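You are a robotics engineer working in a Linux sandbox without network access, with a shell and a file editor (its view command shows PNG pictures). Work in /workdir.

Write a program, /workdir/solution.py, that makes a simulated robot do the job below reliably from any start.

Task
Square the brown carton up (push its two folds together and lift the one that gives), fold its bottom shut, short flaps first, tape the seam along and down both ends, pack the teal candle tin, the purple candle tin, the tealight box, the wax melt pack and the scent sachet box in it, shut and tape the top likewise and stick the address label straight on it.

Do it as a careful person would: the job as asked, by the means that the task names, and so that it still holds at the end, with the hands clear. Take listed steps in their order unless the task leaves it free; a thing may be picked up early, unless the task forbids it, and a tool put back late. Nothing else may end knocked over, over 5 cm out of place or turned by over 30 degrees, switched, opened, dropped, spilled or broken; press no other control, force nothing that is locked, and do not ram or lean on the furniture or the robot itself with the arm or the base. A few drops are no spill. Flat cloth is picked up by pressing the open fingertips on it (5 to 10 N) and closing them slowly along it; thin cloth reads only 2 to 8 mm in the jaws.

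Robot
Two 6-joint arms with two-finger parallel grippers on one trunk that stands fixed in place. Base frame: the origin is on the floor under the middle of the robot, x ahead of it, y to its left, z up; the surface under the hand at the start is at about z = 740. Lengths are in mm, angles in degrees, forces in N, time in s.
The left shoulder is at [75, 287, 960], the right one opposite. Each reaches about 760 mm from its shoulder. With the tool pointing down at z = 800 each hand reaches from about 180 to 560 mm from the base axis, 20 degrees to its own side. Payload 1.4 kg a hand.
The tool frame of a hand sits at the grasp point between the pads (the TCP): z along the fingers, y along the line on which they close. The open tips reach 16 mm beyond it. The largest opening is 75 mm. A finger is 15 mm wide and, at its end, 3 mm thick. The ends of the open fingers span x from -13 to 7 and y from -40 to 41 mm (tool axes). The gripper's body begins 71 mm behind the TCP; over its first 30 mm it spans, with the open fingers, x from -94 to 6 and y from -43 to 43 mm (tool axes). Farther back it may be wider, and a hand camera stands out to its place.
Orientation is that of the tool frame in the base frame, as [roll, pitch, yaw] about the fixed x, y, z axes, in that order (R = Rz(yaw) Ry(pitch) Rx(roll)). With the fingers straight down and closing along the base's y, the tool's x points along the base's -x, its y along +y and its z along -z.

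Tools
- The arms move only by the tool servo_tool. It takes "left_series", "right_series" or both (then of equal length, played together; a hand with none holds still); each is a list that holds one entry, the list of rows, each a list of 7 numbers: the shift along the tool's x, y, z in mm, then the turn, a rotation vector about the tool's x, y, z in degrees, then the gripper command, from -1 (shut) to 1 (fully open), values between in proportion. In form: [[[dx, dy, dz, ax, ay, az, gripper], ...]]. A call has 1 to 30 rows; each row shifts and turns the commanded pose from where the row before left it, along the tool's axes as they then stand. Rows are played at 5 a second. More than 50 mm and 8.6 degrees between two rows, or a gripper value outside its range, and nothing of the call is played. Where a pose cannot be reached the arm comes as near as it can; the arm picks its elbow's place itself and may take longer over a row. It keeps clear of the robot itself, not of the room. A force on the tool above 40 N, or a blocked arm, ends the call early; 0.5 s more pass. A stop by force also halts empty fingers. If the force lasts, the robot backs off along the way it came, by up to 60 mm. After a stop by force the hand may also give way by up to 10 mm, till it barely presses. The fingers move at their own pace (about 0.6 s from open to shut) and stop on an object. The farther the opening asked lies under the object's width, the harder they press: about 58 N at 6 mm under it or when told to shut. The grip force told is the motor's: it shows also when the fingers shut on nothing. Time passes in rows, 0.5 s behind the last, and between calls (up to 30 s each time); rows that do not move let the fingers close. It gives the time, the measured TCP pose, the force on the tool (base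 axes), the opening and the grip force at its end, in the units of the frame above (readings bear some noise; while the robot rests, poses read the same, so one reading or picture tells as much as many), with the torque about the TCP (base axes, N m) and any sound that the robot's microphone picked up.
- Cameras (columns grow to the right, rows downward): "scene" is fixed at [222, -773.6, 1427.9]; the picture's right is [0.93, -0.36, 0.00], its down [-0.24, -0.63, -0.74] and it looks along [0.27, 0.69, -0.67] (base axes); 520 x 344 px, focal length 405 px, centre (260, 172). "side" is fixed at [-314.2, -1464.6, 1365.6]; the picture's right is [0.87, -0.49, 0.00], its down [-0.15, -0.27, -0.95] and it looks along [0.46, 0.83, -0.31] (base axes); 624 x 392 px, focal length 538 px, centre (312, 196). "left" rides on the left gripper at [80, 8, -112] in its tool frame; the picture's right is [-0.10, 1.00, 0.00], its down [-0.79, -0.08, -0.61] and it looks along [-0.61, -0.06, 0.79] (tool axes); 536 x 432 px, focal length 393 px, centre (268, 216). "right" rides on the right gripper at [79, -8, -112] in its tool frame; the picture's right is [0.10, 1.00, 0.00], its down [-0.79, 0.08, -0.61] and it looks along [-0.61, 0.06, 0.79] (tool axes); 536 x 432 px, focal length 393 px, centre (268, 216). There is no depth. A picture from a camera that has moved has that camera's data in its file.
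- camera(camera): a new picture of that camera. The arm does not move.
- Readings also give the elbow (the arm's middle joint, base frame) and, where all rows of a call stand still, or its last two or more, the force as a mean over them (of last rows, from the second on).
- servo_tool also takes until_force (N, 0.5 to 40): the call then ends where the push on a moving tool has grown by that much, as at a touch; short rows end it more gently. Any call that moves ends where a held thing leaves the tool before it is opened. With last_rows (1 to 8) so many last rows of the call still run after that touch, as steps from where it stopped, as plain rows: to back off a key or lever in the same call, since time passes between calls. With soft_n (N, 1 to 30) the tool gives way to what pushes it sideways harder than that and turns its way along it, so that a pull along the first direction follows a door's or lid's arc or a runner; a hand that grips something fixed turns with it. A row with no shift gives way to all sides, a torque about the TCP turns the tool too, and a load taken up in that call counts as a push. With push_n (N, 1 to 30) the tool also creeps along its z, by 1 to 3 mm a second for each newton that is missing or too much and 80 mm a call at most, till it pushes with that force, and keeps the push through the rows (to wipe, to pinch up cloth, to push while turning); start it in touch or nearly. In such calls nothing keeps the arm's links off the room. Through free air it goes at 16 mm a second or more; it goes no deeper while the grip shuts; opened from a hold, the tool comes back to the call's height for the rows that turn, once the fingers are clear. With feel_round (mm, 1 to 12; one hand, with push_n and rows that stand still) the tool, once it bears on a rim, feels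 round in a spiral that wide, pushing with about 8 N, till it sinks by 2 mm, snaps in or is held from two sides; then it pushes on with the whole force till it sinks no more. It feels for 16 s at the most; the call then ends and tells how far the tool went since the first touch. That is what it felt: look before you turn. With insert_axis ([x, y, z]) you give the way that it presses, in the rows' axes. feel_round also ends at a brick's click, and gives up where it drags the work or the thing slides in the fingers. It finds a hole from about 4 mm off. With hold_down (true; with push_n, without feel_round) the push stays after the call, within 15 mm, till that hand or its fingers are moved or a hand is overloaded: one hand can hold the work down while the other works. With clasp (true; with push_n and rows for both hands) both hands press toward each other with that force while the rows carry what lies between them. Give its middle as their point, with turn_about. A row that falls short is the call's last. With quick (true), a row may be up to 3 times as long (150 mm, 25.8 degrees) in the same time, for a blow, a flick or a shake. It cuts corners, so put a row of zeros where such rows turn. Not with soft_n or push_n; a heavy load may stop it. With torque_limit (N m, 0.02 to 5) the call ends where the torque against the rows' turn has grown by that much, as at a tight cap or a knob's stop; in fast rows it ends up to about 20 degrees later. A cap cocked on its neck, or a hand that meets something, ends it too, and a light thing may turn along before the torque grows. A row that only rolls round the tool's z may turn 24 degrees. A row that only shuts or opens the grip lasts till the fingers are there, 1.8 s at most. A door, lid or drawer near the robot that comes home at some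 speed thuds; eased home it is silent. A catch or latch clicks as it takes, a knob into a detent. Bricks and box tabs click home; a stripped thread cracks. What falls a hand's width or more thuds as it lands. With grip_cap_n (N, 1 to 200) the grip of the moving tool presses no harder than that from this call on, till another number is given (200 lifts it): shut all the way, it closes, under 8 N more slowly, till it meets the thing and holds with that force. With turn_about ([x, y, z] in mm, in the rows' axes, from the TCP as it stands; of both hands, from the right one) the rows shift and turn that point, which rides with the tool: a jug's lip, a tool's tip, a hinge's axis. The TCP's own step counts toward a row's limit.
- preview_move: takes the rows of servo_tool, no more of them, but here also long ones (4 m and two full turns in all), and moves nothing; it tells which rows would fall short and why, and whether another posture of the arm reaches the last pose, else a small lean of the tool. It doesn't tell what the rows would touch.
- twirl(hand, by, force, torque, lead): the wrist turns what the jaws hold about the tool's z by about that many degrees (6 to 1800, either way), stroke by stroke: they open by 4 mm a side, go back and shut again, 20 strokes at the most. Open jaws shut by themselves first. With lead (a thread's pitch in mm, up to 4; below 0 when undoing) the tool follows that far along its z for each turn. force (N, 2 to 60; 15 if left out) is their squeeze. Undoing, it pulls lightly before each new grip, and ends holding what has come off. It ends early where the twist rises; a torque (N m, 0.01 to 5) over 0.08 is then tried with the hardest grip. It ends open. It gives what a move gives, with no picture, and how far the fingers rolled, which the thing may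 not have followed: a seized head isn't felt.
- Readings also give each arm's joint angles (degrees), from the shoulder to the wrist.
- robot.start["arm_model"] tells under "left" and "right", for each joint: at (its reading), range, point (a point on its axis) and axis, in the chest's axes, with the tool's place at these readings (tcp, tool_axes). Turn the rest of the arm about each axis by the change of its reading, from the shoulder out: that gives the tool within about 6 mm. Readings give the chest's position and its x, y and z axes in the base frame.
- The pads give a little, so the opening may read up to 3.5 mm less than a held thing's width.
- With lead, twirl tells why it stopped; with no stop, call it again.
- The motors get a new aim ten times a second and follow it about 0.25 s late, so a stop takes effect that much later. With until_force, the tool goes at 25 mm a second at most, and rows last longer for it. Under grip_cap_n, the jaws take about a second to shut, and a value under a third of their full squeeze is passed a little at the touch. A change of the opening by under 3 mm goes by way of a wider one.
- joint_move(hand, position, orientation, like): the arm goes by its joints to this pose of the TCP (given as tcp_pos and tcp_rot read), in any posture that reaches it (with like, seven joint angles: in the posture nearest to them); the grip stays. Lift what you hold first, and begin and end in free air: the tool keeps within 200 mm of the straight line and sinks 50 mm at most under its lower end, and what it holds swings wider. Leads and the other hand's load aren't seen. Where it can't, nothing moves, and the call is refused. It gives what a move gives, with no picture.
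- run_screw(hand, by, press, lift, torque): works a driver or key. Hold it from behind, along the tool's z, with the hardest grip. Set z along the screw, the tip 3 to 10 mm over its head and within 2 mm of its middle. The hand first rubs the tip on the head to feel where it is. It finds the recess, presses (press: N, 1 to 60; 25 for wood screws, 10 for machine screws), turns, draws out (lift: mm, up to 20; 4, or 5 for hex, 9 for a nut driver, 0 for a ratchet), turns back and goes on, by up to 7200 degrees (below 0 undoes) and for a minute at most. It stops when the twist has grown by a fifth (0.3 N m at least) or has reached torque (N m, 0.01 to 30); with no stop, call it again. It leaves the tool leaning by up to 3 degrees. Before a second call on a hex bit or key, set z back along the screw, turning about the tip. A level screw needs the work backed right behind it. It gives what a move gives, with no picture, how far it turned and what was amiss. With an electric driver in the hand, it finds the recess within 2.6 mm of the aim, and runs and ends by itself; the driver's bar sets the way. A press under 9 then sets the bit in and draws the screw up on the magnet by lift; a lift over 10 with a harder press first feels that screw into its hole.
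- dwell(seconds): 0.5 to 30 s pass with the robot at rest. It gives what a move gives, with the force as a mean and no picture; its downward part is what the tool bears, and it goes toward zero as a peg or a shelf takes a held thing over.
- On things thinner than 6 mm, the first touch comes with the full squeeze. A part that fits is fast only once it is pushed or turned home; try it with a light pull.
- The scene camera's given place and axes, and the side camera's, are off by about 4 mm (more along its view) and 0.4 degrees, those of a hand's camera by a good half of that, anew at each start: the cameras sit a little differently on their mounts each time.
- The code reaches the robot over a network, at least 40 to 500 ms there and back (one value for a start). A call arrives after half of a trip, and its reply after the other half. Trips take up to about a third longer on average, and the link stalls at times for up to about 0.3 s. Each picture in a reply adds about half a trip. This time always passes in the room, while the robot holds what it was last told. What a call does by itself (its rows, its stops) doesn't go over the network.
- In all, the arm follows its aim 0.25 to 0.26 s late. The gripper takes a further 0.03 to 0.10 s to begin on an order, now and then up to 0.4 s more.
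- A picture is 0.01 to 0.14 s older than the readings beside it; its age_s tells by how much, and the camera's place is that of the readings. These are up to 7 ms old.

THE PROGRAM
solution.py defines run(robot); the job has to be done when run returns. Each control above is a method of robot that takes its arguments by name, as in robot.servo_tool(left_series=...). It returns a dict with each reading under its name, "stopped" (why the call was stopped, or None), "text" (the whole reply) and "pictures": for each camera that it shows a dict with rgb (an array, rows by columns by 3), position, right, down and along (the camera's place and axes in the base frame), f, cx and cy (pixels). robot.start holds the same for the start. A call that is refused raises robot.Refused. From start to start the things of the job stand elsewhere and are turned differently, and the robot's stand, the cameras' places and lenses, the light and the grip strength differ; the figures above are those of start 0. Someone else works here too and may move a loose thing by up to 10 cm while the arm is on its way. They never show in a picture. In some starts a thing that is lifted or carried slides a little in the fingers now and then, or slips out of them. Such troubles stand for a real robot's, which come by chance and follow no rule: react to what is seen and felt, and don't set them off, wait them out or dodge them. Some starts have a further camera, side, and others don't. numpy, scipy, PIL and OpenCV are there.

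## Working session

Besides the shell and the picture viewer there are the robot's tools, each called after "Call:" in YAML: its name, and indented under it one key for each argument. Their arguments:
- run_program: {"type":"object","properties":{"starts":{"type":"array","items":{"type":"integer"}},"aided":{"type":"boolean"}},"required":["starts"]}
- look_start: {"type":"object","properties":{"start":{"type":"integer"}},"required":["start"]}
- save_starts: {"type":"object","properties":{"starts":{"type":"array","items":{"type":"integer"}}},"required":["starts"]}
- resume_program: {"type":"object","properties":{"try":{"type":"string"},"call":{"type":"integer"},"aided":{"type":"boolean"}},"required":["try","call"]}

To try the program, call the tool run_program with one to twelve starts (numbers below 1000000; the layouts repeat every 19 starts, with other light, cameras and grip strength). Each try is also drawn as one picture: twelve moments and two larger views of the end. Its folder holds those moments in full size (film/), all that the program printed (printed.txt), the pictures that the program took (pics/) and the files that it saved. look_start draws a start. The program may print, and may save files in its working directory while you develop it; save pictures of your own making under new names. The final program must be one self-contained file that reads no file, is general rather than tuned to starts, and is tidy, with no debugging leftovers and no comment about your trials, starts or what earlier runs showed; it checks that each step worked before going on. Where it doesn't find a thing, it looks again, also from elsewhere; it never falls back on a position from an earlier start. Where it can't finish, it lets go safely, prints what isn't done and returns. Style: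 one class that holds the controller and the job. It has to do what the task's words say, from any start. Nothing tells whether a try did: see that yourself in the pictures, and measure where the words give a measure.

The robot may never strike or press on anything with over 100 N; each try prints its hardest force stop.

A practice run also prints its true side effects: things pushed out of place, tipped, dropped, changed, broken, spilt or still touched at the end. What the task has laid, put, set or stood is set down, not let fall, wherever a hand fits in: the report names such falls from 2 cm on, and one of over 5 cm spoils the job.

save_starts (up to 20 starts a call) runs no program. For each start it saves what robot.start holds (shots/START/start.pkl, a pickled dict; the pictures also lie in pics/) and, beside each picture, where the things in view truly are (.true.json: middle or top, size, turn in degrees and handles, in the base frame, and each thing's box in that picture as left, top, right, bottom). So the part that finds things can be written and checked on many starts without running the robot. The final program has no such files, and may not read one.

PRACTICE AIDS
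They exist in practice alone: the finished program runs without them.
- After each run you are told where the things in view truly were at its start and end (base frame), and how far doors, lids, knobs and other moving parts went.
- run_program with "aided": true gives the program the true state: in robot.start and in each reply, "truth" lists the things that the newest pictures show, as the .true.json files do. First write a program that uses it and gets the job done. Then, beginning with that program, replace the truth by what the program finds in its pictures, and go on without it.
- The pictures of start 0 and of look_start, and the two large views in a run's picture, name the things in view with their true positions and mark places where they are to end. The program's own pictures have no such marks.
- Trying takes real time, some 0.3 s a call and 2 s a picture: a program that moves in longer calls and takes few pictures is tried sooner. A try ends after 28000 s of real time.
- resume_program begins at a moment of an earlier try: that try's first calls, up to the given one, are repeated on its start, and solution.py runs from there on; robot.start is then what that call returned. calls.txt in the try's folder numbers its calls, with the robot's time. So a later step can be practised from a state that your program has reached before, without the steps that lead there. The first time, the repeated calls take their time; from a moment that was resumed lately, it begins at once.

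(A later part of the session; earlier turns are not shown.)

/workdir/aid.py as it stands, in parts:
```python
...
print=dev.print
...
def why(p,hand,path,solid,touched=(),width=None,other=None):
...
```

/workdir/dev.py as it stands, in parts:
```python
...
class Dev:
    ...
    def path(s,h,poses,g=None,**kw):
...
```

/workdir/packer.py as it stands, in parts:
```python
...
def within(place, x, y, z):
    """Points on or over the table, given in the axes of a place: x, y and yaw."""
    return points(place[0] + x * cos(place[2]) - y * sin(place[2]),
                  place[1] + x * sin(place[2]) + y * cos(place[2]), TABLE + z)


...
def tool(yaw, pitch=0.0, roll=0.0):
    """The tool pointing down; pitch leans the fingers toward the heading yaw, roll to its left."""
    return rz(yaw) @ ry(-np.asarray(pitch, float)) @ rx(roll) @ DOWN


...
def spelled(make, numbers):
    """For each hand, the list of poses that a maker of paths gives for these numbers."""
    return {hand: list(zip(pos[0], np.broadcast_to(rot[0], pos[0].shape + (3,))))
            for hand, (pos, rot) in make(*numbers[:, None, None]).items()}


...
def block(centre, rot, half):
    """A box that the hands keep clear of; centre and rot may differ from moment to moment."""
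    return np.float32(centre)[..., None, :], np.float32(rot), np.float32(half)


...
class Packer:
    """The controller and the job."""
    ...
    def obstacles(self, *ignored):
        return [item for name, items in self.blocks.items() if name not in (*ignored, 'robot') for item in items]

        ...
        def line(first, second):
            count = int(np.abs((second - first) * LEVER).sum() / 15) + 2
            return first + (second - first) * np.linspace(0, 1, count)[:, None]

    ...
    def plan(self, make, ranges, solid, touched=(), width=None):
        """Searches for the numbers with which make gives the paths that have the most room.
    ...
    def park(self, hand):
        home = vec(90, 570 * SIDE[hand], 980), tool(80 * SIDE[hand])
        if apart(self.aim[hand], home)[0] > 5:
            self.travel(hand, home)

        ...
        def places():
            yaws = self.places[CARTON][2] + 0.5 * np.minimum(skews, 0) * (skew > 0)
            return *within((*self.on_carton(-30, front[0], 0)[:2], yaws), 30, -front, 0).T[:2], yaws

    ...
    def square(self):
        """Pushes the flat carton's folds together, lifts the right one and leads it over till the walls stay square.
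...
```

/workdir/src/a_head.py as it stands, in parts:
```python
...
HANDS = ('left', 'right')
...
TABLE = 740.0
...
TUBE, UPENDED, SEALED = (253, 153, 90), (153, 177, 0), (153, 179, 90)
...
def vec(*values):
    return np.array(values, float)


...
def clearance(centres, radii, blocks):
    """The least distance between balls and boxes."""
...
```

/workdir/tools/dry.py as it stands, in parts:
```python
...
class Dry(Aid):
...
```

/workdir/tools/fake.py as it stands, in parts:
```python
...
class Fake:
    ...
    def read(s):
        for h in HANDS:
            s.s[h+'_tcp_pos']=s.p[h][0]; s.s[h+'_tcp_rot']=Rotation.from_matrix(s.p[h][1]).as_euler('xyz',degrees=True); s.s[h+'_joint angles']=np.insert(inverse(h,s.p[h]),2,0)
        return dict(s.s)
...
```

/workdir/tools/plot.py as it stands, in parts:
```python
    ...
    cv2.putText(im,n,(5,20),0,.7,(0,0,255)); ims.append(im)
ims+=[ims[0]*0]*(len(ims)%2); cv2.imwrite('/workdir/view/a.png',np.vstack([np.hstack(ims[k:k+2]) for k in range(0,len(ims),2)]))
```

```bash
cd /workdir; cat tools/dry.py tools/whole.py; sed -n '/def tool(/,/^def /p' src/a_head.py; sed -n '/def rate/,/def settle/p' src/b_motion.py; sed -n '/def approach/,/def seek/p' src/c_survey.py
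```

```text
"plans on a saved state with the kinematic stand-in"
import sys; sys.path.insert(0,'/workdir'); sys.path.insert(0,'/workdir/tools')
import aid,dev,builtins
from aid import *
from fake import Fake
aid.print=print=builtins.print
class Dry(Aid):
        st=pickle.load(open('/workdir/runs/'+path+'.state','rb'))
        r=Fake(17,dict(st['command'])); Packer.__init__(s,r); s.__dict__.update(st); s.state=r.start; s.state['stopped']=None; r.s['stopped']=None
    def look(s,c): return None
    def spot(s,n,v,*a): return True
    def log(s,*a): pass
    def cam(s,c): pass
    def feel(s,steps,count,give): return {h:s.tip(h)+(17 if np.abs(steps[h][2])<1 else 9)*steps[h]/np.linalg.norm(steps[h]) for h in steps}
"the whole job on the kinematic stand-in; prints the low marks"
import sys,glob; sys.path.insert(0,'/workdir/tools')
from dry import *
class W(Dry):
        super().__init__(path); s.seen=[]; s.low=[]; s.w={}; s.gun_home=None; s.label=None; s.seat=5.3; s.form=None; s.left_edge=max(s.left_edge,s.places[CARTON][1]+670); s.__dict__.pop('zone',0)
    def survey(s): pass
    def save(s,n): s.low.append('|'+n)
    def plan(s,make,ranges,solid,touched=(),width=None):
        x,m=Packer.plan(s,make,ranges,solid,touched,width); who=make.__qualname__.split('.')[1]
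        if m<0.55 and hasattr(s,'zone') and who not in('peek','carrying','stage') or s.inap and who=='carrying' and m<0.55:
            s.low.append(f'{who}:{m:.2f}')
            if m<LOUD:
                paths=spelled(make,x)
                for h in paths: s.low.append('\n     '+why(s,h,paths[h],solid,touched,width,paths.get(OTHER[h]))+'\n')
        return x,m
    inap=False
    def approach(s,name,*a,**k):
        s.inap=True; s.name=name
        try: return super().approach(name,*a,**k)
        finally: s.inap=False
    def width(s,h): return s.grip[h] if s.grip[h] else (s.size(s.name)[1] if s.name in GOODS else 22 if s.name==GUN else 2.5)
    name=None; grip={"left":75,"right":75}
    def inspect(s,*forms):
        for h in HANDS: s.park(h)
        f=SEALED if forms[0]==LYING and s.top==153 else forms[0]; s.reshape(f); return f
    def find_seam(s): pass
    def log(s,t,*a):
        if t=='trouble': s.low.append(a[0][-300:])
    def taped(s):
        s.peek('right', s.on_carton(50, 0, 0), 380, (60, 20, 0)); s.peek('left', s.on_carton(-HALF_LONG, 0, -30), 300, (0, 45, 0)); return True
    def packed(s,n): return True
    def aim_label(s,place,grip):
        down=s.pinching(place, s.top + 9, *grip); s.settle_over('left', down, 65); s.holding.add('left'); s.peek('right', within(place, 0, 0, s.top + 50), 300, (10, 20, 0)); return down
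    def find_label(s,place): s.peek('right', within(place, 0, 0, s.top), 330); return place
    def align_roller(s):
        s.roller=(ROLLER-GUN_GRIP)@tool(*s.mount[1:]); s.travel('right',s.taping(150,25,0))
    def tape_up(s): s.move('right',s.taping(145,-68,0)); s.move('right',s.taping(120,14,0)); s.move('right',s.taping(45,14,12)); return 14
    def tape_down(s,level):
        for r in TAPING: s.move('right',s.taping(*r))
        s.move('right',s.taping(-150,-65,45))
    def span(s): s.k=getattr(s,'k',0)+1; return -20*s.k if s.sq else 0
    sq=False
    def prise(s,*a): return True
    def fold(s,*a): super().fold(*a); return True,0
    def centre_opening(s): pass
    def contrasts(s,ends=False): return [np.zeros(3)]
LOUD=0.2
if __name__=='__main__':
  for n in sys.argv[1:]:
    d=sorted(glob.glob(f'/workdir/runs/*_start{n}/survey.state'))[-1]; p=W(d.split('runs/')[1][:-6]); t=time.time()
    try: p.work_through()
    except Exception: p.low.append(traceback.format_exc(limit=-3)[-400:])
    print(n,'flat',p.flat.round(),'work',p.work.round(),'final',p.final.round(),f'{time.time()-t:.0f}s\n  ',' '.join(p.low).replace('|survey ','').replace('|square |upend |far |shut |tape |upright','|..').replace('|near2 |shut2 |tape2 |laid |label |gun','|end').replace('|teal |purple |tealight |wax |scent','|goods'))
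def tool(yaw, pitch=0.0, roll=0.0):
    """The tool pointing down; pitch leans the fingers toward the heading yaw, roll to its left."""
    return rz(yaw) @ ry(-np.asarray(pitch, float)) @ rx(roll) @ DOWN


def at_tip(point, rot):
    def rate(self, paths, solid, touched, width):
        """Marks for alternative paths, given for each hand as poses [alternative, moment].

        A mark of 1 means room enough; below 0 something is in the way. There are marks for the joints' ends,
        for the blocks and for the other arm. The fingers' ends may meet the touched blocks.
        """
        joints = {hand: inverse(hand, path) for hand, path in paths.items()}
        marks = [np.fmax(self.slack(hand, joints[hand]) / 12, -2 - stretch(hand, paths[hand]) / 200).min(-1)
                 for hand in paths]
        reach = np.min(marks, 0)
        able = reach > -1.5
        joints = {hand: angles[able] for hand, angles in joints.items()}
        rooms = [np.minimum(clearance(centres, radii, solid) / 15,
                            clearance(centres[..., -BEHIND:, :], radii[-BEHIND:], touched) / 10)
                 for centres, radii in (self.hull(hand, angles, width) for hand, angles in joints.items())]
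        rooms += [gap / 15 for gap in self.gaps(joints, width)[:len(self.holding | set(paths))]]
        for room in rooms:
            marks.append(reach.copy())
            marks[-1][able] = room.min(-1)
        return np.minimum(marks, 1)

    def plan(self, make, ranges, solid, touched=(), width=None):
        """Searches for the numbers with which make gives the paths that have the most room.

        Each range is (lowest, liked, highest). Returns the numbers and their lowest mark.
        """
        low, liked, high = np.array(ranges, float).T
        best = None
        for _ in range(3):
            numbers = np.vstack([liked, self.random.triangular(low, liked, high, (400, len(low)))])
            elite, scores = np.zeros((0, len(low))), np.zeros((0, 2))
            for attempt in range(20):
                marks = self.rate(make(*numbers.T[..., None]), solid, touched, width)
                cost = (((numbers - liked) / (high - low)) ** 2).sum(-1) * (1 if attempt < 4 else 0.4)
                scores = np.vstack([scores, np.stack([marks.min(0) + 0.3 * marks.sum(0) - cost, marks.min(0)], -1)])
                order = np.argsort(-scores[:, 0])[:24]
                elite, scores = np.vstack([elite, numbers])[order], scores[order]
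                if attempt >= 3 and scores[0, 1] > 0.9:
                    break
                first, second, third = elite[self.random.integers(len(elite), size=(3, 90))]
                numbers = first + 0.7 * (second - third) + self.random.normal(0, 0.02, first.shape) * (high - low)
                numbers = np.clip(numbers, low, high)
            if best is None or scores[0, 1] > best[1]:
                best = elite[0], scores[0, 1]
            if best[1] > 0.45 or len(low) < 5:
                break
        return best

    def gather(self, poses, width=0.0):
        """Takes one hand or both through free air to their poses."""
        if width is not None:
            self.grip.update(dict.fromkeys(poses, width))
        for hand in set(HANDS) - set(poses) - self.holding:
            self.park(hand)
        for hand in sorted(poses, key=lambda hand: -self.room(hand, inverse(hand, poses[hand]))):
            self.travel(hand, poses[hand])

    def settle(self, hand, goal, **options):
    def approach(self, name, make, ranges, solid, touched, width, cameras=('scene',)):
        """Plans paths at a thing, takes the hands to their beginnings and looks whether it is still there.

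        solid and touched are functions that give the blocks. Returns the numbers for make.
        """
        sure = name == CARTON and self.holding
        for _ in range(5):
            before = self.places[name]
            numbers, mark = self.plan(make, ranges, solid(), touched(), width)
            if mark < -0.6:
                raise Failed(f'there is no room for the hands at the {name}')
            self.gather({hand: path[0] for hand, path in spelled(make, numbers).items()}, width)
            if sure:
                return numbers
            if not self.spot(name, [self.look(camera) for camera in cameras]):
                self.seek(name)
                sure = np.abs(self.places[name] - before).max() < 15
            elif np.abs(self.places[name] - before).max() < 15:
                return numbers
        raise Failed(f'the {name} does not stay in its place')

    def seek(self, name):
```

```bash
cd /workdir; cat > view/t2.py <<'E'
import sys; sys.path.insert(0,'/workdir/tools')
from dry import *
import glob
def test(s,before,after,work=None):
        work=s.work if work is None else work
        tilts = vec(0, 0, 0, 10, 20, 32, 44, 56, 68, 80, 90, 90, 90)
        turns = tilts + vec(18, 18, 18, 8, 0, 0, 1, 2, 3, 3, 3, 3, 3)
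        lifts = vec(-15, -15, 0, 0, 6, *[14] * 6, 3, 3)
        backs = vec(70, *[0] * 11, 75)
        shares = np.clip((tilts - 20) / 60, 0, 1)
        def frames():
            first, last = (vec(*within(place, 0, across, 0)[:2], place[2])
                           for place, across in ((s.places[CARTON], before[0] / 2), (work, -HALF_WIDE)))
            edges = first[:, None] + np.outer(last - first, shares)
            return within(edges, 0, 0, lifts), rz(edges[2]), rz(edges[2]) @ rx(-tilts)
        def touched():
            edge, _, tilted = frames()
            return [block(edge + tilted @ vec(0, 15 - before[0] / 2, 76), tilted, (107, before[0] / 2 - 15, 76))]
        o=[]
        for hand,yaw,rng in (('left',0,[(-55,-10,30),(10,35,55)]),('right',180,[(-30,10,55),(10,35,65)]),('right',0,[(-30,10,55),(-65,-35,-10)])):
            def make(along, pitch):
                edge, level, tilted = frames()
                flap = level @ rx(90 - turns)
                rot = flap @ tool(yaw, pitch)
                pinch = edge + tilted @ vec(151 * sin(s.skew), -after[1], 151 * cos(s.skew)) + 52 * flap[..., 2]
                pinch = pinch + along[..., None] * level[..., 0]
                return {hand: (pinch - backs[:, None] * rot[..., 2], rot)}
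            x,m=Packer.plan(s,make,rng,s.obstacles(CARTON),touched(),OPEN)
            o.append(f'{hand}{yaw} {m:.2f} {x.round()}')
            if m<0.3 and yaw: o.append(why(s,hand,spelled(make,x)[hand],s.obstacles(CARTON),touched(),OPEN))
        return o
for d in sorted(glob.glob('/workdir/runs/104_*/square.state')):
    p=Dry(d.split('runs/')[1][:-6])
    for h in HANDS: p.park(h)
    print(d[14:25],p.places[CARTON].round(),p.work.round(),*test(p,TUBE,UPENDED),sep=' | ')
    p.places[CARTON]=p.work.copy()
    print('      at work',*test(p,TUBE,UPENDED),sep=' | ')
E
python3 view/t2.py 2>&1 | cut -c1-330
```

```text
104_start19 | [ 418. -157.  -88.] | [ 400. -160.  -56.] | left0 1.00 [-18.  44.] | right180 -4.81 [-3. 11.] | right slack -99@12 q[  25.   nan   nan   nan   79. -100.]; gap nan@12 | right0 -4.85 [-25. -29.]
      at work | left0 1.00 [ 7. 50.] | right180 -4.81 [-3. 11.] | right slack -99@12 q[  25.   nan   nan   nan   79. -100.]; gap nan@12 | right0 -4.85 [-25. -29.]
104_start20 | [ 371. -229. -101.] | [ 398. -170.  -55.] | left0 0.07 [-55.  45.] | right180 -4.78 [-4. 10.] | right slack -99@12 q[  24.   nan   nan   nan   81. -100.]; gap nan@12 | right0 -4.83 [-24. -23.]
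      at work | left0 0.80 [16. 52.] | right180 -4.78 [-4. 10.] | right slack -99@12 q[  24.   nan   nan   nan   81. -100.]; gap nan@12 | right0 -4.83 [-24. -24.]
104_start21 | [ 340. -197.  -87.] | [ 405. -230.  -61.] | left0 -0.74 [-14.  55.] | right180 -4.73 [-7. 10.] | right slack -99@12 q[  16.   nan   nan   nan   81. -103.]; gap nan@12 | right0 -4.78 [-19. -10.]
      at work | left0 0.35 [-9. 55.] | right180 -4.73 [-7. 10.] | right slack -99@12 q[  16.   nan   nan   nan   81. -103.]; gap nan@12 | right0 -4.78 [-19. -10.]
104_start22 | [ 321. -232.  -92.] | [ 390. -200.  -59.] | left0 -0.53 [-29.  47.] | right180 -4.71 [-5. 10.] | right slack -99@12 q[  21.   nan   nan   nan   81. -101.]; gap nan@12 | right0 -4.76 [-24. -22.]
      at work | left0 0.42 [ 5. 55.] | right180 -4.71 [-5. 10.] | right slack -99@12 q[  21.   nan   nan   nan   81. -101.]; gap nan@12 | right0 -4.76 [-24. -22.]
104_start23 | [ 418. -148.  -89.] | [ 400. -160.  -56.] | left0 1.00 [-16.  44.] | right180 -4.81 [-3. 11.] | right slack -99@12 q[  25.   nan   nan   nan   79. -100.]; gap nan@12 | right0 -4.85 [-25. -29.]
      at work | left0 1.00 [ 1. 48.] | right180 -4.81 [-3. 11.] | right slack -99@12 q[  25.   nan   nan   nan   79. -100.]; gap nan@12 | right0 -4.85 [-25. -29.]
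104_start24 | [ 450. -210.  -99.] | [ 400. -160.  -56.] | left0 1.00 [-20.  48.] | right180 -4.81 [-3. 11.] | right slack -99@12 q[  25.   nan   nan   nan   79. -100.]; gap nan@12 | right0 -4.85 [-25. -29.]
      at work | left0 1.00 [-9. 46.] | right180 -4.81 [-3. 11.] | right slack -99@12 q[  24.   nan   nan   nan   79. -100.]; gap nan@12 | right0 -4.84 [-26. -29.]
104_start25 | [ 389. -117.  -90.] | [ 400. -160.  -56.] | left0 0.88 [17. 51.] | right180 -4.81 [-3. 11.] | right slack -99@12 q[  25.   nan   nan   nan   79. -100.]; gap nan@12 | right0 -4.85 [-25. -29.]
      at work | left0 1.00 [ 0. 48.] | right180 -4.81 [-3. 11.] | right slack -99@12 q[  25.   nan   nan   nan   79. -100.]; gap nan@12 | right0 -4.85 [-25. -29.]
104_start26 | [ 439. -132.  -84.] | [ 434. -126.  -54.] | left0 1.00 [-15.  43.] | right180 -4.99 [-3. 11.] | right slack -99@10 q[ 29.  nan  nan  nan  80. -98.]; gap nan@10 | right0 -5.04 [-23. -27.]
      at work | left0 1.00 [-15.  41.] | right180 -4.99 [-3. 11.] | right slack -99@10 q[ 29.  nan  nan  nan  80. -98.]; gap nan@10 | right0 -5.04 [-23. -27.]
104_start27 | [ 427. -129.  -94.] | [ 400. -160.  -56.] | left0 0.94 [11. 51.] | right180 -4.81 [-3. 11.] | right slack -99@12 q[  25.   nan   nan   nan   79. -100.]; gap nan@12 | right0 -4.85 [-25. -29.]
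      at work | left0 1.00 [-9. 46.] | right180 -4.81 [-3. 11.] | right slack -99@12 q[  24.   nan   nan   nan   79. -100.]; gap nan@12 | right0 -4.85 [-25. -29.]
104_start28 | [ 452. -146.  -93.] | [ 400. -160.  -56.] | left0 1.00 [-18.  45.] | right180 -4.81 [-3. 11.] | right slack -99@12 q[  24.   nan   nan   nan   79. -100.]; gap nan@12 | right0 -4.85 [-25. -29.]
      at work | left0 1.00 [ 2. 49.] | right180 -4.81 [-3. 11.] | right slack -99@12 q[  24.   nan   nan   nan   79. -100.]; gap nan@12 | right0 -4.85 [-25. -29.]
104_start30 | [ 383. -139.  -96.] | [ 400. -160.  -56.] | left0 0.51 [ 5. 49.] | right180 -4.81 [-3. 11.] | right slack -99@12 q[  25.   nan   nan   nan   79. -100.]; gap nan@12 | right0 -4.85 [-25. -29.]
      at work | left0 0.98 [12. 50.] | right180 -4.81 [-3. 11.] | right slack -99@12 q[  25.   nan   nan   nan   79. -100.]; gap nan@12 | right0 -4.85 [-25. -29.]
104_start31 | [ 392. -182.  -96.] | [ 400. -160.  -56.] | left0 1.00 [-17.  45.] | right180 -4.81 [-3. 11.] | right slack -99@12 q[  25.   nan   nan   nan   79. -100.]; gap nan@12 | right0 -4.84 [-26. -29.]
      at work | left0 1.00 [ 6. 50.] | right180 -4.81 [-4. 11.] | right slack -99@12 q[  24.   nan   nan   nan   79. -100.]; gap nan@12 | right0 -4.85 [-25. -29.]
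```

```bash
cd /workdir; sed -n '/def free_places/,/def lay_out/p' src/e_square.py; sed -n '/def slack/,/def play/p' src/b_motion.py | head -40; grep -n "def slack" -A22 src/a_head.py; grep -n "def cramped" -A12 src/a_*.py; cat > view/t3.py <<'E'
exec(open('/workdir/view/t2.py').read().split('for d in')[0].replace("(('left',0,[(-55,-10,30),(10,35,55)]),('right',180,[(-30,10,55),(10,35,65)]),('right',0,[(-30,10,55),(-65,-35,-10)]))","(('left',0,[(-55,-10,45),(10,35,PM)]),)"))
p=Dry('104_start21/square')
for h in HANDS: p.park(h)
for PM in (55,65):
 for yaw in (-45,-55,-65,-75):
  for x in (390,415,440,465):
    o=[]
    for y in (-160,-200,-240,-280):
        p.places[CARTON]=w=vec(x,y,yaw); o.append(test(p,TUBE,UPENDED,w)[0][6:])
    print(PM,yaw,x,*o,sep=' | ')
E
python3 view/t3.py
```

```text
    def free_places(self, name, needs, places, dislike=0):
        """These places, those in front that are near the first and keep some points on the table and clear of things."""
        spots = within(places.T[..., None], *needs)
        room = clearance(spots, 0, self.obstacles('table', name, CARTON, *GOODS))
        overhang = self.front - np.where(needs[2] < 20, spots[..., 0], 999).min(1)
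        cost = np.linalg.norm((places - places[0]) * (1, 1, 3), axis=1) + dislike
        return places[(cost + 12 * np.maximum(25 - room, 0) + 4 * np.maximum(overhang, 0)).argsort()]

    def lay_out(self):
    def slack(self, hand, joints):
        """How far the nearest joint is from its end, or the hand's camera from its own upper arm."""
        (pos, rot), (shoulder, elbow, *_) = forward(hand, np.nan_to_num(joints))
        gaps = [np.linalg.norm(pos + rot @ CAMERA - shoulder - share * (elbow - shoulder), axis=-1)
                for share in (0, 0.25, 0.5)]
        return np.minimum(slack(self.told(hand, joints)), (np.min(gaps, 0) - 70) / 3)

    def force(self, hand):
        return vec(*self.state.get(hand + '_mean force', self.state[hand + '_wrist_force']))

    def effort(self, hand):
        """The push of the fingertips, told from how far they stay behind their aim.

        Along an axis on which the arm hardly gives, that tells more of friction than of force.
        """
        lever = levers(hand, self.joints(hand), self.tip(hand))
        gives, axes = np.linalg.eigh(1000 * lever.T @ (lever / STIFFNESS[:, None]))
        return axes @ (self.lag(hand) @ axes / np.maximum(gives, 0.55))

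    # Motion

    def order(self, hand, aim):
        """What to tell a soft arm so that it comes to rest at its aim."""
        if self.weight[hand] is not None:
            aim = loaded(hand, aim, (aim[0] + aim[1] @ self.weight[hand], GUN_WEIGHT * UP))
        return read_pose(hand, (aim[0] + self.sag[hand], aim[1]), self.error[hand])

    def play(self, paths, step=40.0, rest=0, **options):
242:def slack(joints):
243-    """How far the nearest joint is from its end; a nearly stretched elbow counts by the reach that is left."""
244-    reach = 250 * (1 - cos((joints[..., 2] - JOINT_LOW[2]) / 2)) - 2
245-    return np.nan_to_num(np.minimum(np.minimum(joints - JOINT_LOW, JOINT_HIGH - joints).min(-1), reach), nan=-99.0)
246-
247-
248-def stretch(hand, pose):
249-    """About how far a pose has the wrist from the shoulder."""
250-    return np.linalg.norm(pose[0] - pose[1] @ vec(44, 0, 230) - vec(60, 300 * SIDE[hand], 960), axis=-1)
251-
252-
253-def levers(hand, joints, point):
254-    """How far a point that rides with the tool moves with each joint, in m / rad."""
255-    (pos, rot), _ = forward(hand, joints + np.degrees(1e-4) * np.eye(7, 6))
256-    moved = pos + rot @ (rot[6].T @ (point - pos[6]))
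257-    return (moved[:6] - point) / 0.1
258-
259-
260-def loaded(hand, pose, *loads):
261-    """The aim at which the soft arm rests at this pose while it exerts the (point, force) loads."""
262-    joints = inverse(hand, pose)
263-    if slack(joints) < -20:
264-        return pose
src/a_head.py:164:def cramped(place):
src/a_head.py-165-    """Whether a carton that is squared at this place lies too near the robot to be stood up from there."""
src/a_head.py-166-    return place[0] < 375 + 2.5 * (place[2] + 90)
src/a_head.py-167-
src/a_head.py-168-
src/a_head.py-169-def heading(vector):
src/a_head.py-170-    return np.degrees(np.arctan2(vector[..., 1], vector[..., 0]))
src/a_head.py-171-
src/a_head.py-172-
src/a_head.py-173-def tool(yaw, pitch=0.0, roll=0.0):
src/a_head.py-174-    """The tool pointing down; pitch leans the fingers toward the heading yaw, roll to its left."""
src/a_head.py-175-    return rz(yaw) @ ry(-np.asarray(pitch, float)) @ rx(roll) @ DOWN
src/a_head.py-176-
55 | -45 | 390 | 0.05 [-16.  55.] | -1.19 [-55.  55.] | -2.85 [-55.  54.] | -5.05 [-55.  55.]
55 | -45 | 415 | 0.54 [-39.  55.] | -0.79 [-55.  55.] | -2.38 [-49.  53.] | -5.05 [-55.  55.]
55 | -45 | 440 | 1.00 [-49.  55.] | -0.13 [ 5. 55.] | -2.33 [-42.  55.] | -5.06 [-55.  55.]
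55 | -45 | 465 | 1.00 [-16.  51.] | 0.44 [-18.  55.] | -0.90 [-47.  55.] | -5.07 [-55.  55.]
55 | -55 | 390 | 0.60 [17. 51.] | -0.05 [-3. 55.] | -0.91 [-50.  55.] | -2.57 [-53.  55.]
55 | -55 | 415 | 1.00 [-15.  46.] | 0.81 [-14.  55.] | -0.18 [-52.  55.] | -2.34 [-43.  55.]
55 | -55 | 440 | 1.00 [-21.  46.] | 1.00 [-19.  53.] | 0.45 [-55.  55.] | -1.70 [-55.  55.]
55 | -55 | 465 | 1.00 [-24.  50.] | 1.00 [-33.  53.] | 0.97 [-53.  55.] | -1.11 [-54.  55.]
55 | -65 | 390 | 0.09 [18. 50.] | 0.03 [15. 55.] | -0.31 [-19.  55.] | -0.84 [-38.  55.]
55 | -65 | 415 | 0.97 [13. 54.] | 0.72 [-0. 55.] | 0.42 [-21.  55.] | 0.09 [-41.  55.]
55 | -65 | 440 | 1.00 [-23.  51.] | 1.00 [-31.  55.] | 0.83 [-53.  55.] | -0.08 [-55.  55.]
55 | -65 | 465 | 1.00 [-28.  55.] | 0.95 [-51.  55.] | 0.20 [-55.  55.] | -4.78 [-55.  55.]
55 | -75 | 390 | -0.16 [-18.  49.] | -0.25 [-33.  52.] | -0.33 [-48.  55.] | -0.32 [-48.  55.]
55 | -75 | 415 | 0.60 [ 2. 55.] | 0.34 [-47.  54.] | 0.32 [-51.  55.] | -4.75 [-55.  55.]
55 | -75 | 440 | 0.99 [-41.  55.] | 0.62 [-55.  55.] | -4.72 [-55.  55.] | -4.84 [-55.  55.]
55 | -75 | 465 | 0.59 [-55.  55.] | -0.14 [-55.  55.] | -4.81 [-55.  55.] | -4.93 [-55.  55.]
65 | -45 | 390 | 0.86 [13. 63.] | -0.26 [-17.  65.] | -1.80 [-40.  65.] | -3.30 [-55.  62.]
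65 | -45 | 415 | 1.00 [-14.  59.] | 0.52 [-31.  65.] | -1.11 [-55.  65.] | -3.00 [-55.  65.]
65 | -45 | 440 | 1.00 [-16.  56.] | 1.00 [-25.  65.] | -0.27 [-1. 65.] | -2.48 [-48.  65.]
65 | -45 | 465 | 1.00 [-18.  51.] | 1.00 [-13.  61.] | 0.36 [-24.  65.] | -1.09 [-54.  65.]
65 | -55 | 390 | 0.61 [18. 51.] | 0.33 [14. 60.] | -0.17 [-5. 65.] | -1.28 [-54.  65.]
65 | -55 | 415 | 1.00 [-10.  47.] | 0.99 [-3. 58.] | 0.65 [-11.  65.] | -0.32 [-52.  65.]
65 | -55 | 440 | 1.00 [-16.  47.] | 1.00 [-25.  51.] | 1.00 [-23.  61.] | 0.41 [-55.  65.]
65 | -55 | 465 | 1.00 [-17.  51.] | 1.00 [-24.  55.] | 1.00 [-28.  61.] | 1.00 [-46.  65.]
65 | -65 | 390 | 0.09 [18. 50.] | 0.09 [12. 63.] | 0.10 [12. 63.] | -0.02 [ 5. 65.]
65 | -65 | 415 | 0.98 [13. 54.] | 0.84 [ 9. 59.] | 0.69 [ 2. 64.] | 0.46 [-10.  65.]
65 | -65 | 440 | 1.00 [-22.  51.] | 1.00 [-25.  56.] | 0.99 [-24.  63.] | 0.79 [-38.  65.]
65 | -65 | 465 | 1.00 [-23.  56.] | 1.00 [-32.  60.] | 1.00 [-35.  65.] | 0.71 [-55.  65.]
65 | -75 | 390 | 0.11 [13. 62.] | 0.11 [13. 62.] | 0.04 [-1. 65.] | -0.01 [-5. 65.]
65 | -75 | 415 | 0.78 [14. 60.] | 0.69 [ 2. 64.] | 0.57 [-10.  65.] | 0.29 [-34.  65.]
65 | -75 | 440 | 1.00 [-24.  58.] | 1.00 [-27.  63.] | 0.87 [-44.  65.] | 0.26 [-55.  65.]
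65 | -75 | 465 | 1.00 [-30.  63.] | 0.99 [-55.  63.] | 0.45 [-55.  65.] | -4.77 [-55.  65.]
```

View /workdir/runs/104_start22/film.png

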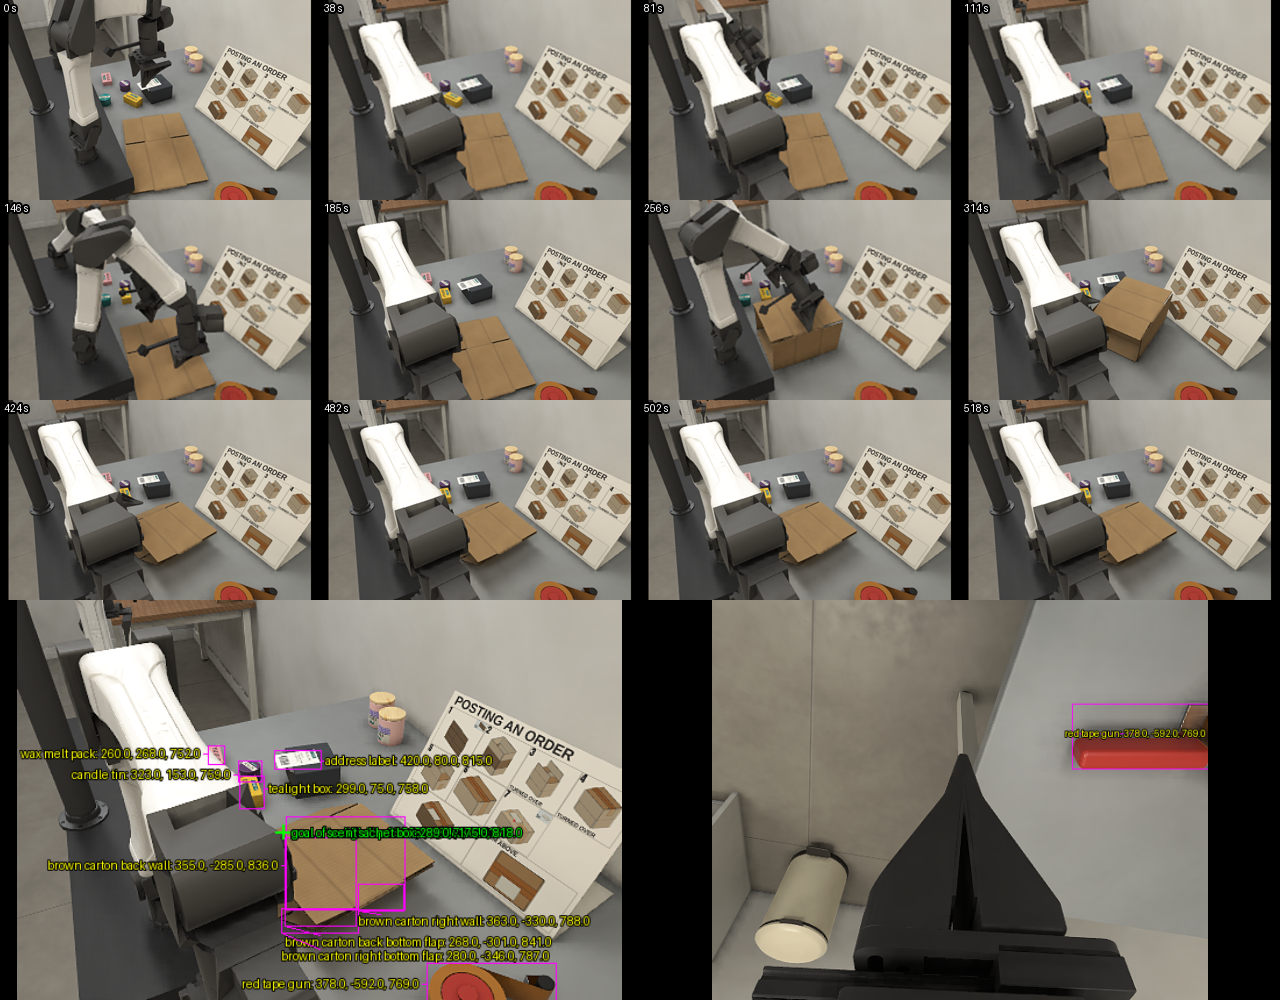

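```bash
cd /workdir; grep -n "def block" -A14 src/a_head.py; grep -n "def clearance" -A16 src/a_head.py; grep -n "def obstacles" -A8 src/*.py; cat > view/t4.py <<'E'
import sys; sys.path.insert(0,'/workdir/tools')
from dry import *
import glob
ims=[]
for n in (21,22,20,31):
    p=Dry(f'104_start{n}/survey')
    im=np.full((520,440,3),255,np.uint8)
    P=lambda q:np.int32(np.stack([(350-q[...,1])*.4,(900-q[...,0])*.55*.4/.55+60],-1))
    X,Y=np.meshgrid(np.arange(900,-100,-2.5),np.arange(350,-750,-2.5),indexing='ij')
    for z,col in ((60,(200,200,255)),(30,(160,160,255)),(5,(0,0,255))):
        pts=np.stack([X,Y,0*X+TABLE+z],-1)
        c=clearance(pts[...,None,:],0,p.obstacles('table',CARTON,*GOODS))
        im[60:460,:440][c<1]=col
    for pl,col in ((p.work,(0,160,0)),(p.final,(160,0,0))):
        for a,b in ((100,75),):
            cv2.polylines(im,[P(within(pl,vec(-a,a,a,-a),vec(-b,-b,b,b),0))],True,col,1)
    cv2.polylines(im,[P(within(p.flat,vec(-181,181,181,-181),vec(-125,-125,125,125),0))],True,(0,120,200),1)
    cv2.line(im,tuple(P(vec(p.front,350))),tuple(P(vec(p.front,-750))),(0,0,0),1)
    for x in range(0,900,100): cv2.putText(im,str(x),(0,int(P(vec(x,0))[1])),0,.35,(0,0,0))
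    for y in range(-700,350,100): cv2.putText(im,str(y),(int(P(vec(0,y))[0])-10,500),0,.35,(0,0,0))
    ims.append(im); print(n,p.flat,p.work,p.final,p.front)
cv2.imwrite('view/a.png',np.vstack([np.hstack(ims[:2]),np.hstack(ims[2:])]))
E
python3 view/t4.py
```

```text
291:def block(centre, rot, half):
292-    """A box that the hands keep clear of; centre and rot may differ from moment to moment."""
293-    return np.float32(centre)[..., None, :], np.float32(rot), np.float32(half)
294-
295-
296-def clearance(centres, radii, blocks):
297-    """The least distance between balls and boxes."""
298-    least = np.full(centres.shape[:-2], 999.0)
299-    for centre, rot, half in blocks:
300-        x, y, z = np.moveaxis(np.abs((centres - centre) @ rot) - half, -1, 0)
301-        distance = np.sqrt(np.maximum(x, 0) ** 2 + np.maximum(y, 0) ** 2 + np.maximum(z, 0) ** 2)
302-        distance += np.minimum(np.maximum(np.maximum(x, y), z), 0)
303-        least = np.minimum(least, (distance - radii).min(-1))
304-    return least
305-
296:def clearance(centres, radii, blocks):
297-    """The least distance between balls and boxes."""
298-    least = np.full(centres.shape[:-2], 999.0)
299-    for centre, rot, half in blocks:
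300-        x, y, z = np.moveaxis(np.abs((centres - centre) @ rot) - half, -1, 0)
301-        distance = np.sqrt(np.maximum(x, 0) ** 2 + np.maximum(y, 0) ** 2 + np.maximum(z, 0) ** 2)
302-        distance += np.minimum(np.maximum(np.maximum(x, y), z), 0)
303-        least = np.minimum(least, (distance - radii).min(-1))
304-    return least
305-
306-
307-def spacing(first, second):
308-    """The least distance between two hulls."""
309-    (a, ra), (b, rb) = first, second
310-    square = (a ** 2).sum(-1)[..., None] + (b ** 2).sum(-1)[..., None, :] - 2 * a @ np.swapaxes(b, -1, -2)
311-    return (np.sqrt(np.maximum(square, 0)) - ra[:, None] - rb).min((-1, -2))
312-
src/b_motion.py:187:    def obstacles(self, *ignored):
src/b_motion.py-188-        return [item for name, items in self.blocks.items() if name not in (*ignored, 'robot') for item in items]
src/b_motion.py-189-
src/b_motion.py-190-    def hull(self, hand, joints, width=None):
src/b_motion.py-191-        return hull(hand, joints, self.grip[hand] if width is None else width, self.held[hand])
src/b_motion.py-192-
src/b_motion.py-193-    def gaps(self, postures, width=None):
src/b_motion.py-194-        """How much nearer the arms may come to the body, and to each other. An arm with no posture stays as it is."""
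src/b_motion.py-195-        hulls = {hand: self.hull(hand, self.told(hand, postures[hand]), width) for hand in postures}
21 [ 335.  -280.   -91.3] [ 405.  -230.   -60.7] [ 425.  -220.   -66.4] 180.0
22 [ 310.  -320.   -94.7] [ 390.  -200.   -58.6] [ 425. -235.  -67.] 180.0
20 [ 360. -300.  -98.] [ 397.5 -170.   -55.4] [ 434.4 -235.   -63.9] 212.0
31 [ 385.  -260.   -91.3] [ 400. -160.  -56.] [ 435. -200.  -64.] 248.0
```

View /workdir/view/a.png

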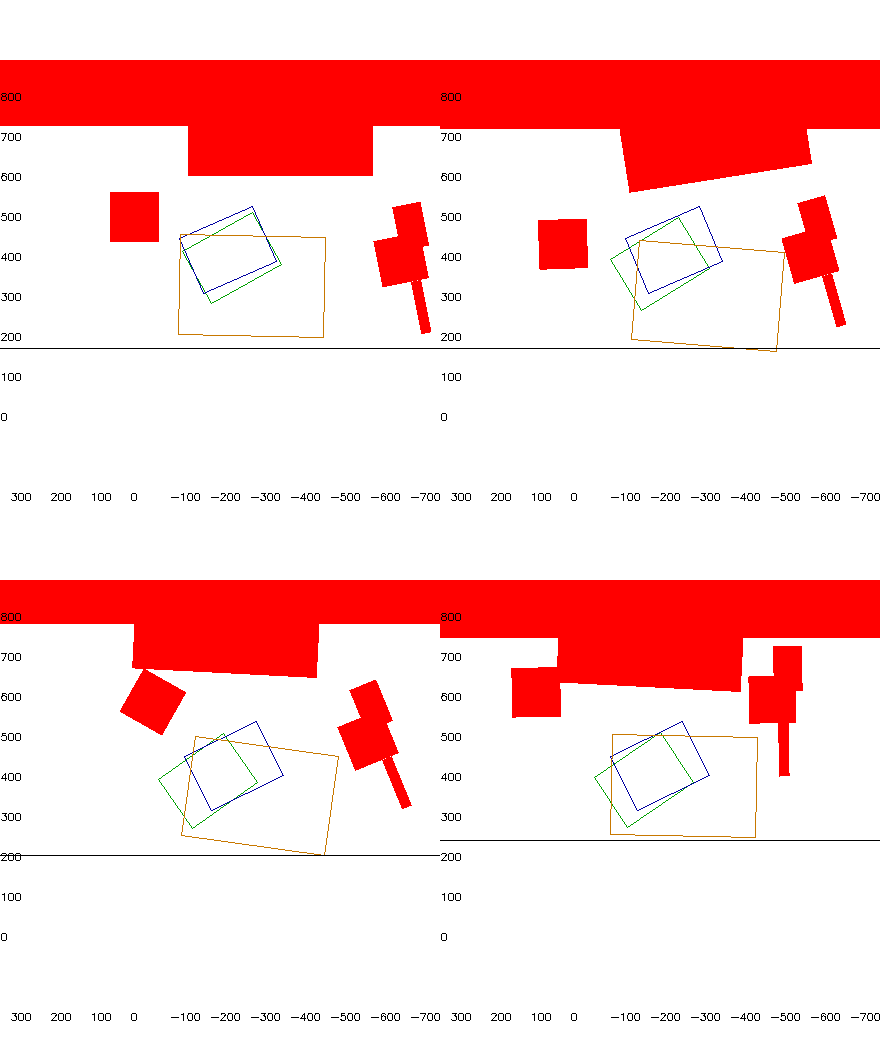

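```bash
cd /workdir; grep -n -E '^(16[2-9]|17[0-3]) |!! 16' runs/104_start22/log.txt | cut -c1-260; sed -n 160,172p runs/104_start22/calls.txt | cut -c1-200; ls runs/104_start22/ | tr '\n' ' '; cat src/g_label.py
```

```text
40:162 spot carton (390 -206 -57) moved (-0 -6 1) 0.73 0.73 err ?
41:162 plan stand_up 0.15 [-8. 55.] 0.6s
43:165 spot carton (393 -204 -57) moved (3 2 -0) 0.84 0.72 err (6 8 -1)
44:  !! 166 left  row 1 (row 1: the arm would meet the robot's body; short by 5.0 mm and 0.0 degrees) 
45:168 pinched 2.5 L(318 -251 883)(0 -1 -0) C(397 -162 747)y-63t3 kbf=-12 kw=133 lw=47 rw=47
46:172 up L(463 -173 980)(2 -6 6) C(428 -94 860)y-62t70 ftf=6 kbf=-20 kw=177
47:173 down L(463 -176 977)(0 -5 10) C(428 -96 859)y-62t70 ftf=6 kbf=-20 kw=177
160 298.0 s servo_tool
161 301.8 s servo_tool
162 302.0 s camera
163 311.1 s servo_tool
164 313.8 s servo_tool
165 314.0 s camera
166 315.2 s servo_tool
167 317.3 s servo_tool
168 319.2 s servo_tool
169 323.9 s servo_tool
170 324.8 s servo_tool
171 325.7 s servo_tool
172 326.6 s servo_tool
calls.txt carry@32.state drag@53.state film film.png log.txt pics printed.txt s178_scene.jpg s180_left.jpg s183_right.jpg s186_left.jpg shove@148.state solution.py square.state square@83.state stand_up@145.state stand_up@189.state stand_up@195.state survey.state v034_left.jpg v051_left.jpg v053_scene.jpg v057_scene.jpg v083_scene.jpg v087_scene.jpg v091_right.jpg v093_scene.jpg v145_scene.jpg v148_scene.jpg v151_scene.jpg v162_scene.jpg v165_scene.jpg v198_scene.jpg v202_right.jpg v204_scene.jpg v206_right.jpg v209_scene.jpg v212_right.jpg v215_scene.jpg v217_right.jpg v219_scene.jpg v221_left.jpg v223_scene.jpg v225_right.jpg v227_scene.jpg v229_left.jpg v231_scene.jpg v233_left.jpg v235_scene.jpg 
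    # The label

    def pinching(self, place, height, turned, tilt, spin):
        """The pose of a hand that has the near end of the label between a finger above and one below."""
        rot = tool(place[2] + turned, 90 - tilt) @ rz(np.where(spin > 0, 90, -90))
        return at_tip(within(place, -33, 0, height), rot)

    def label_place(self, along, side):
        """A place for the label on the carton, beside the seam."""
        return *np.moveaxis(self.on_carton(along, np.where(side > 0, 35, -35), 0), -1, 0)[:2], self.places[CARTON][2]

    def take_label(self):
        """Pinches the label's free end and peels it off. Returns the place that it is meant for, and the grip."""
        def make(along, side, *grip):
            pos, rot = self.pinching(self.places[LABEL], LABEL_HEIGHT + vec(12, 0, 70), *grip)
            pos = pos - np.outer((50, 0, 45), rz(self.places[LABEL][2])[:, 0])
            end = self.pinching(self.label_place(along, side), self.top + vec(70, 9), *grip)
            return {'left': (np.concatenate([pos, end[0]], 1),
                             np.concatenate([np.repeat(rot, 3, 1), np.repeat(end[1], 2, 1)], 1))}

        if not self.spot(LABEL, [self.peek('left', within(self.places[LABEL], 0, 0, LABEL_HEIGHT), 300)]):
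            self.seek(LABEL)
        numbers = self.approach(LABEL, make, [(-42, -30, 0), (-1, 0, 1), (-45, 0, 45), (10, 20, 35), (-1, 0, 1)],
                                lambda: self.obstacles(LABEL, CARTON),
                                lambda: self.blocks[LABEL] + self.blocks[CARTON], 30)
        before, grasp, lifted, *_ = spelled(make, numbers)['left']
        self.settle('left', before)
        self.move('left', grasp, step=15)
        self.set_grip('left', 0, rest=2, grip_cap_n=200)
        self.move('left', lifted, step=8)
        return self.label_place(*numbers[:2]), numbers[2:]

    def aim_label(self, place, grip):
        """Holds the label over its place and looks how it hangs. Returns the pose that lays it straight.

        Returns None if the label has stayed on its feeder.
        """
        down = self.pinching(place, self.top + 9, *grip)
        self.settle_over('left', down, 65)
        self.holding.add('left')
        pinch = self.tip('left')

        def shape(numbers):
            *shift, yaw, droop, roll = numbers
            return [prism(102, 62, 0, 1, (33, 0)) @ (rz(place[2] + yaw) @ ry(droop) @ rx(roll)).T + pinch + shift]

        views = [self.peek('right', within(place, 0, 0, self.top + 50), 300, (10, 20, 0))]
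        numbers = fit(views, 'white', shape, vec(0, 0, 0, 0, grip[1] + 10, 0), (30, 12, 5))
        agreed = match(views, 'white', shape(numbers))[0]
        self.log('hangs', numbers.round(1), round(agreed, 2))
        for view in views: cv2.imwrite(f's{view.call:03d}_{view.name}.jpg', __import__('aid').draw(view, [shape(numbers)]))
        if agreed > 0.93 and abs(numbers[3]) > 7:
            return at_tip(tip_of(down), rz(-numbers[3]) @ down[1])
        if agreed < 0.45:
            before = self.places[LABEL]
            view = self.peek('right', within(before, 0, 0, LABEL_HEIGHT), 450)
            if self.spot(LABEL, [view, self.look('scene')]) and np.abs(self.places[LABEL] - before).max() < 40:
                return None
            self.note(LABEL, before)
        return down

    def lay_label(self, place, down):
        """Lays the label down. The right hand presses on its far end while the left one lets go."""
        def make(*stance):
            return {'right': at_tip(within(place, 28, 0, self.top + vec(60, 3)), tool(*stance))}

        self.settle('left', shifted(down, 60 * UP))
        self.move('left', down, step=8)
        numbers = self.approach(CARTON, make, [(-30, 30, 110), (-10, 15, 45), (-20, 0, 50)],
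                                lambda: self.obstacles(CARTON), lambda: self.blocks[CARTON], 0)
        above, press = spelled(make, numbers)['right']
        self.move('right', press, pushing('right', press, -12 * UP), step=10)
        self.grip['left'] = 14
        self.shift('left', 7 * UP, rest=3)
        self.shift('left', -60 * rz(place[2])[:, 0], step=6)
        self.holding.clear()
        self.move('right', press, above, step=15)
        self.park('left')

    def find_label(self, place):
        """Finds the label on the carton, near a place."""
        parts = [prism(102, 62, self.top + CARD, self.top + CARD + 1)]
        for stance in ((0, 15, 0), (50, 25, 0)):
            views = [self.peek('right', within(place, 0, 0, self.top), 330, stance)]
            found = fit(views, 'white', lambda place: placed(parts, place), vec(*place), (30, 12, 5))
            self.log('label', (found - place).round(1), np.round(match(views, 'white', placed(parts, found)), 2))
            if match(views, 'white', placed(parts, found))[0] > 0.6:
                return found
        raise Failed('the label is not on the carton')

    def stick_label(self):
        """Takes the label from its feeder and lays it on the carton."""
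        for _ in range(3):
            self.locate()
            self.label, grip = self.take_label()
            down = self.aim_label(self.label, grip)
            if down:
                self.lay_label(self.label, down)
                return
            self.holding.clear()
        raise Failed('the label could not be taken')

    def smooth_label(self):
        """Dabs the whole label down with the right hand's open fingertips, and checks that it lies straight."""
        place = self.find_label(self.label)
        for width in (24, 70):
            self.grip['right'] = width
            for across in (-19, 0, 19):
                pose = at_tip(within(place, 0, across, self.top + 3), tool(place[2] + 90, 10))
                self.travel('right', shifted(pose, 20 * UP))
                self.move('right', pose, pushing('right', pose, -14 * UP), pose, shifted(pose, 20 * UP), step=10)
        self.log('smoothed')
        self.shift('right', 60 * UP)
        if abs(self.find_label(place)[2] - self.label[2]) > 10:
            raise Failed('the label is askew')
```

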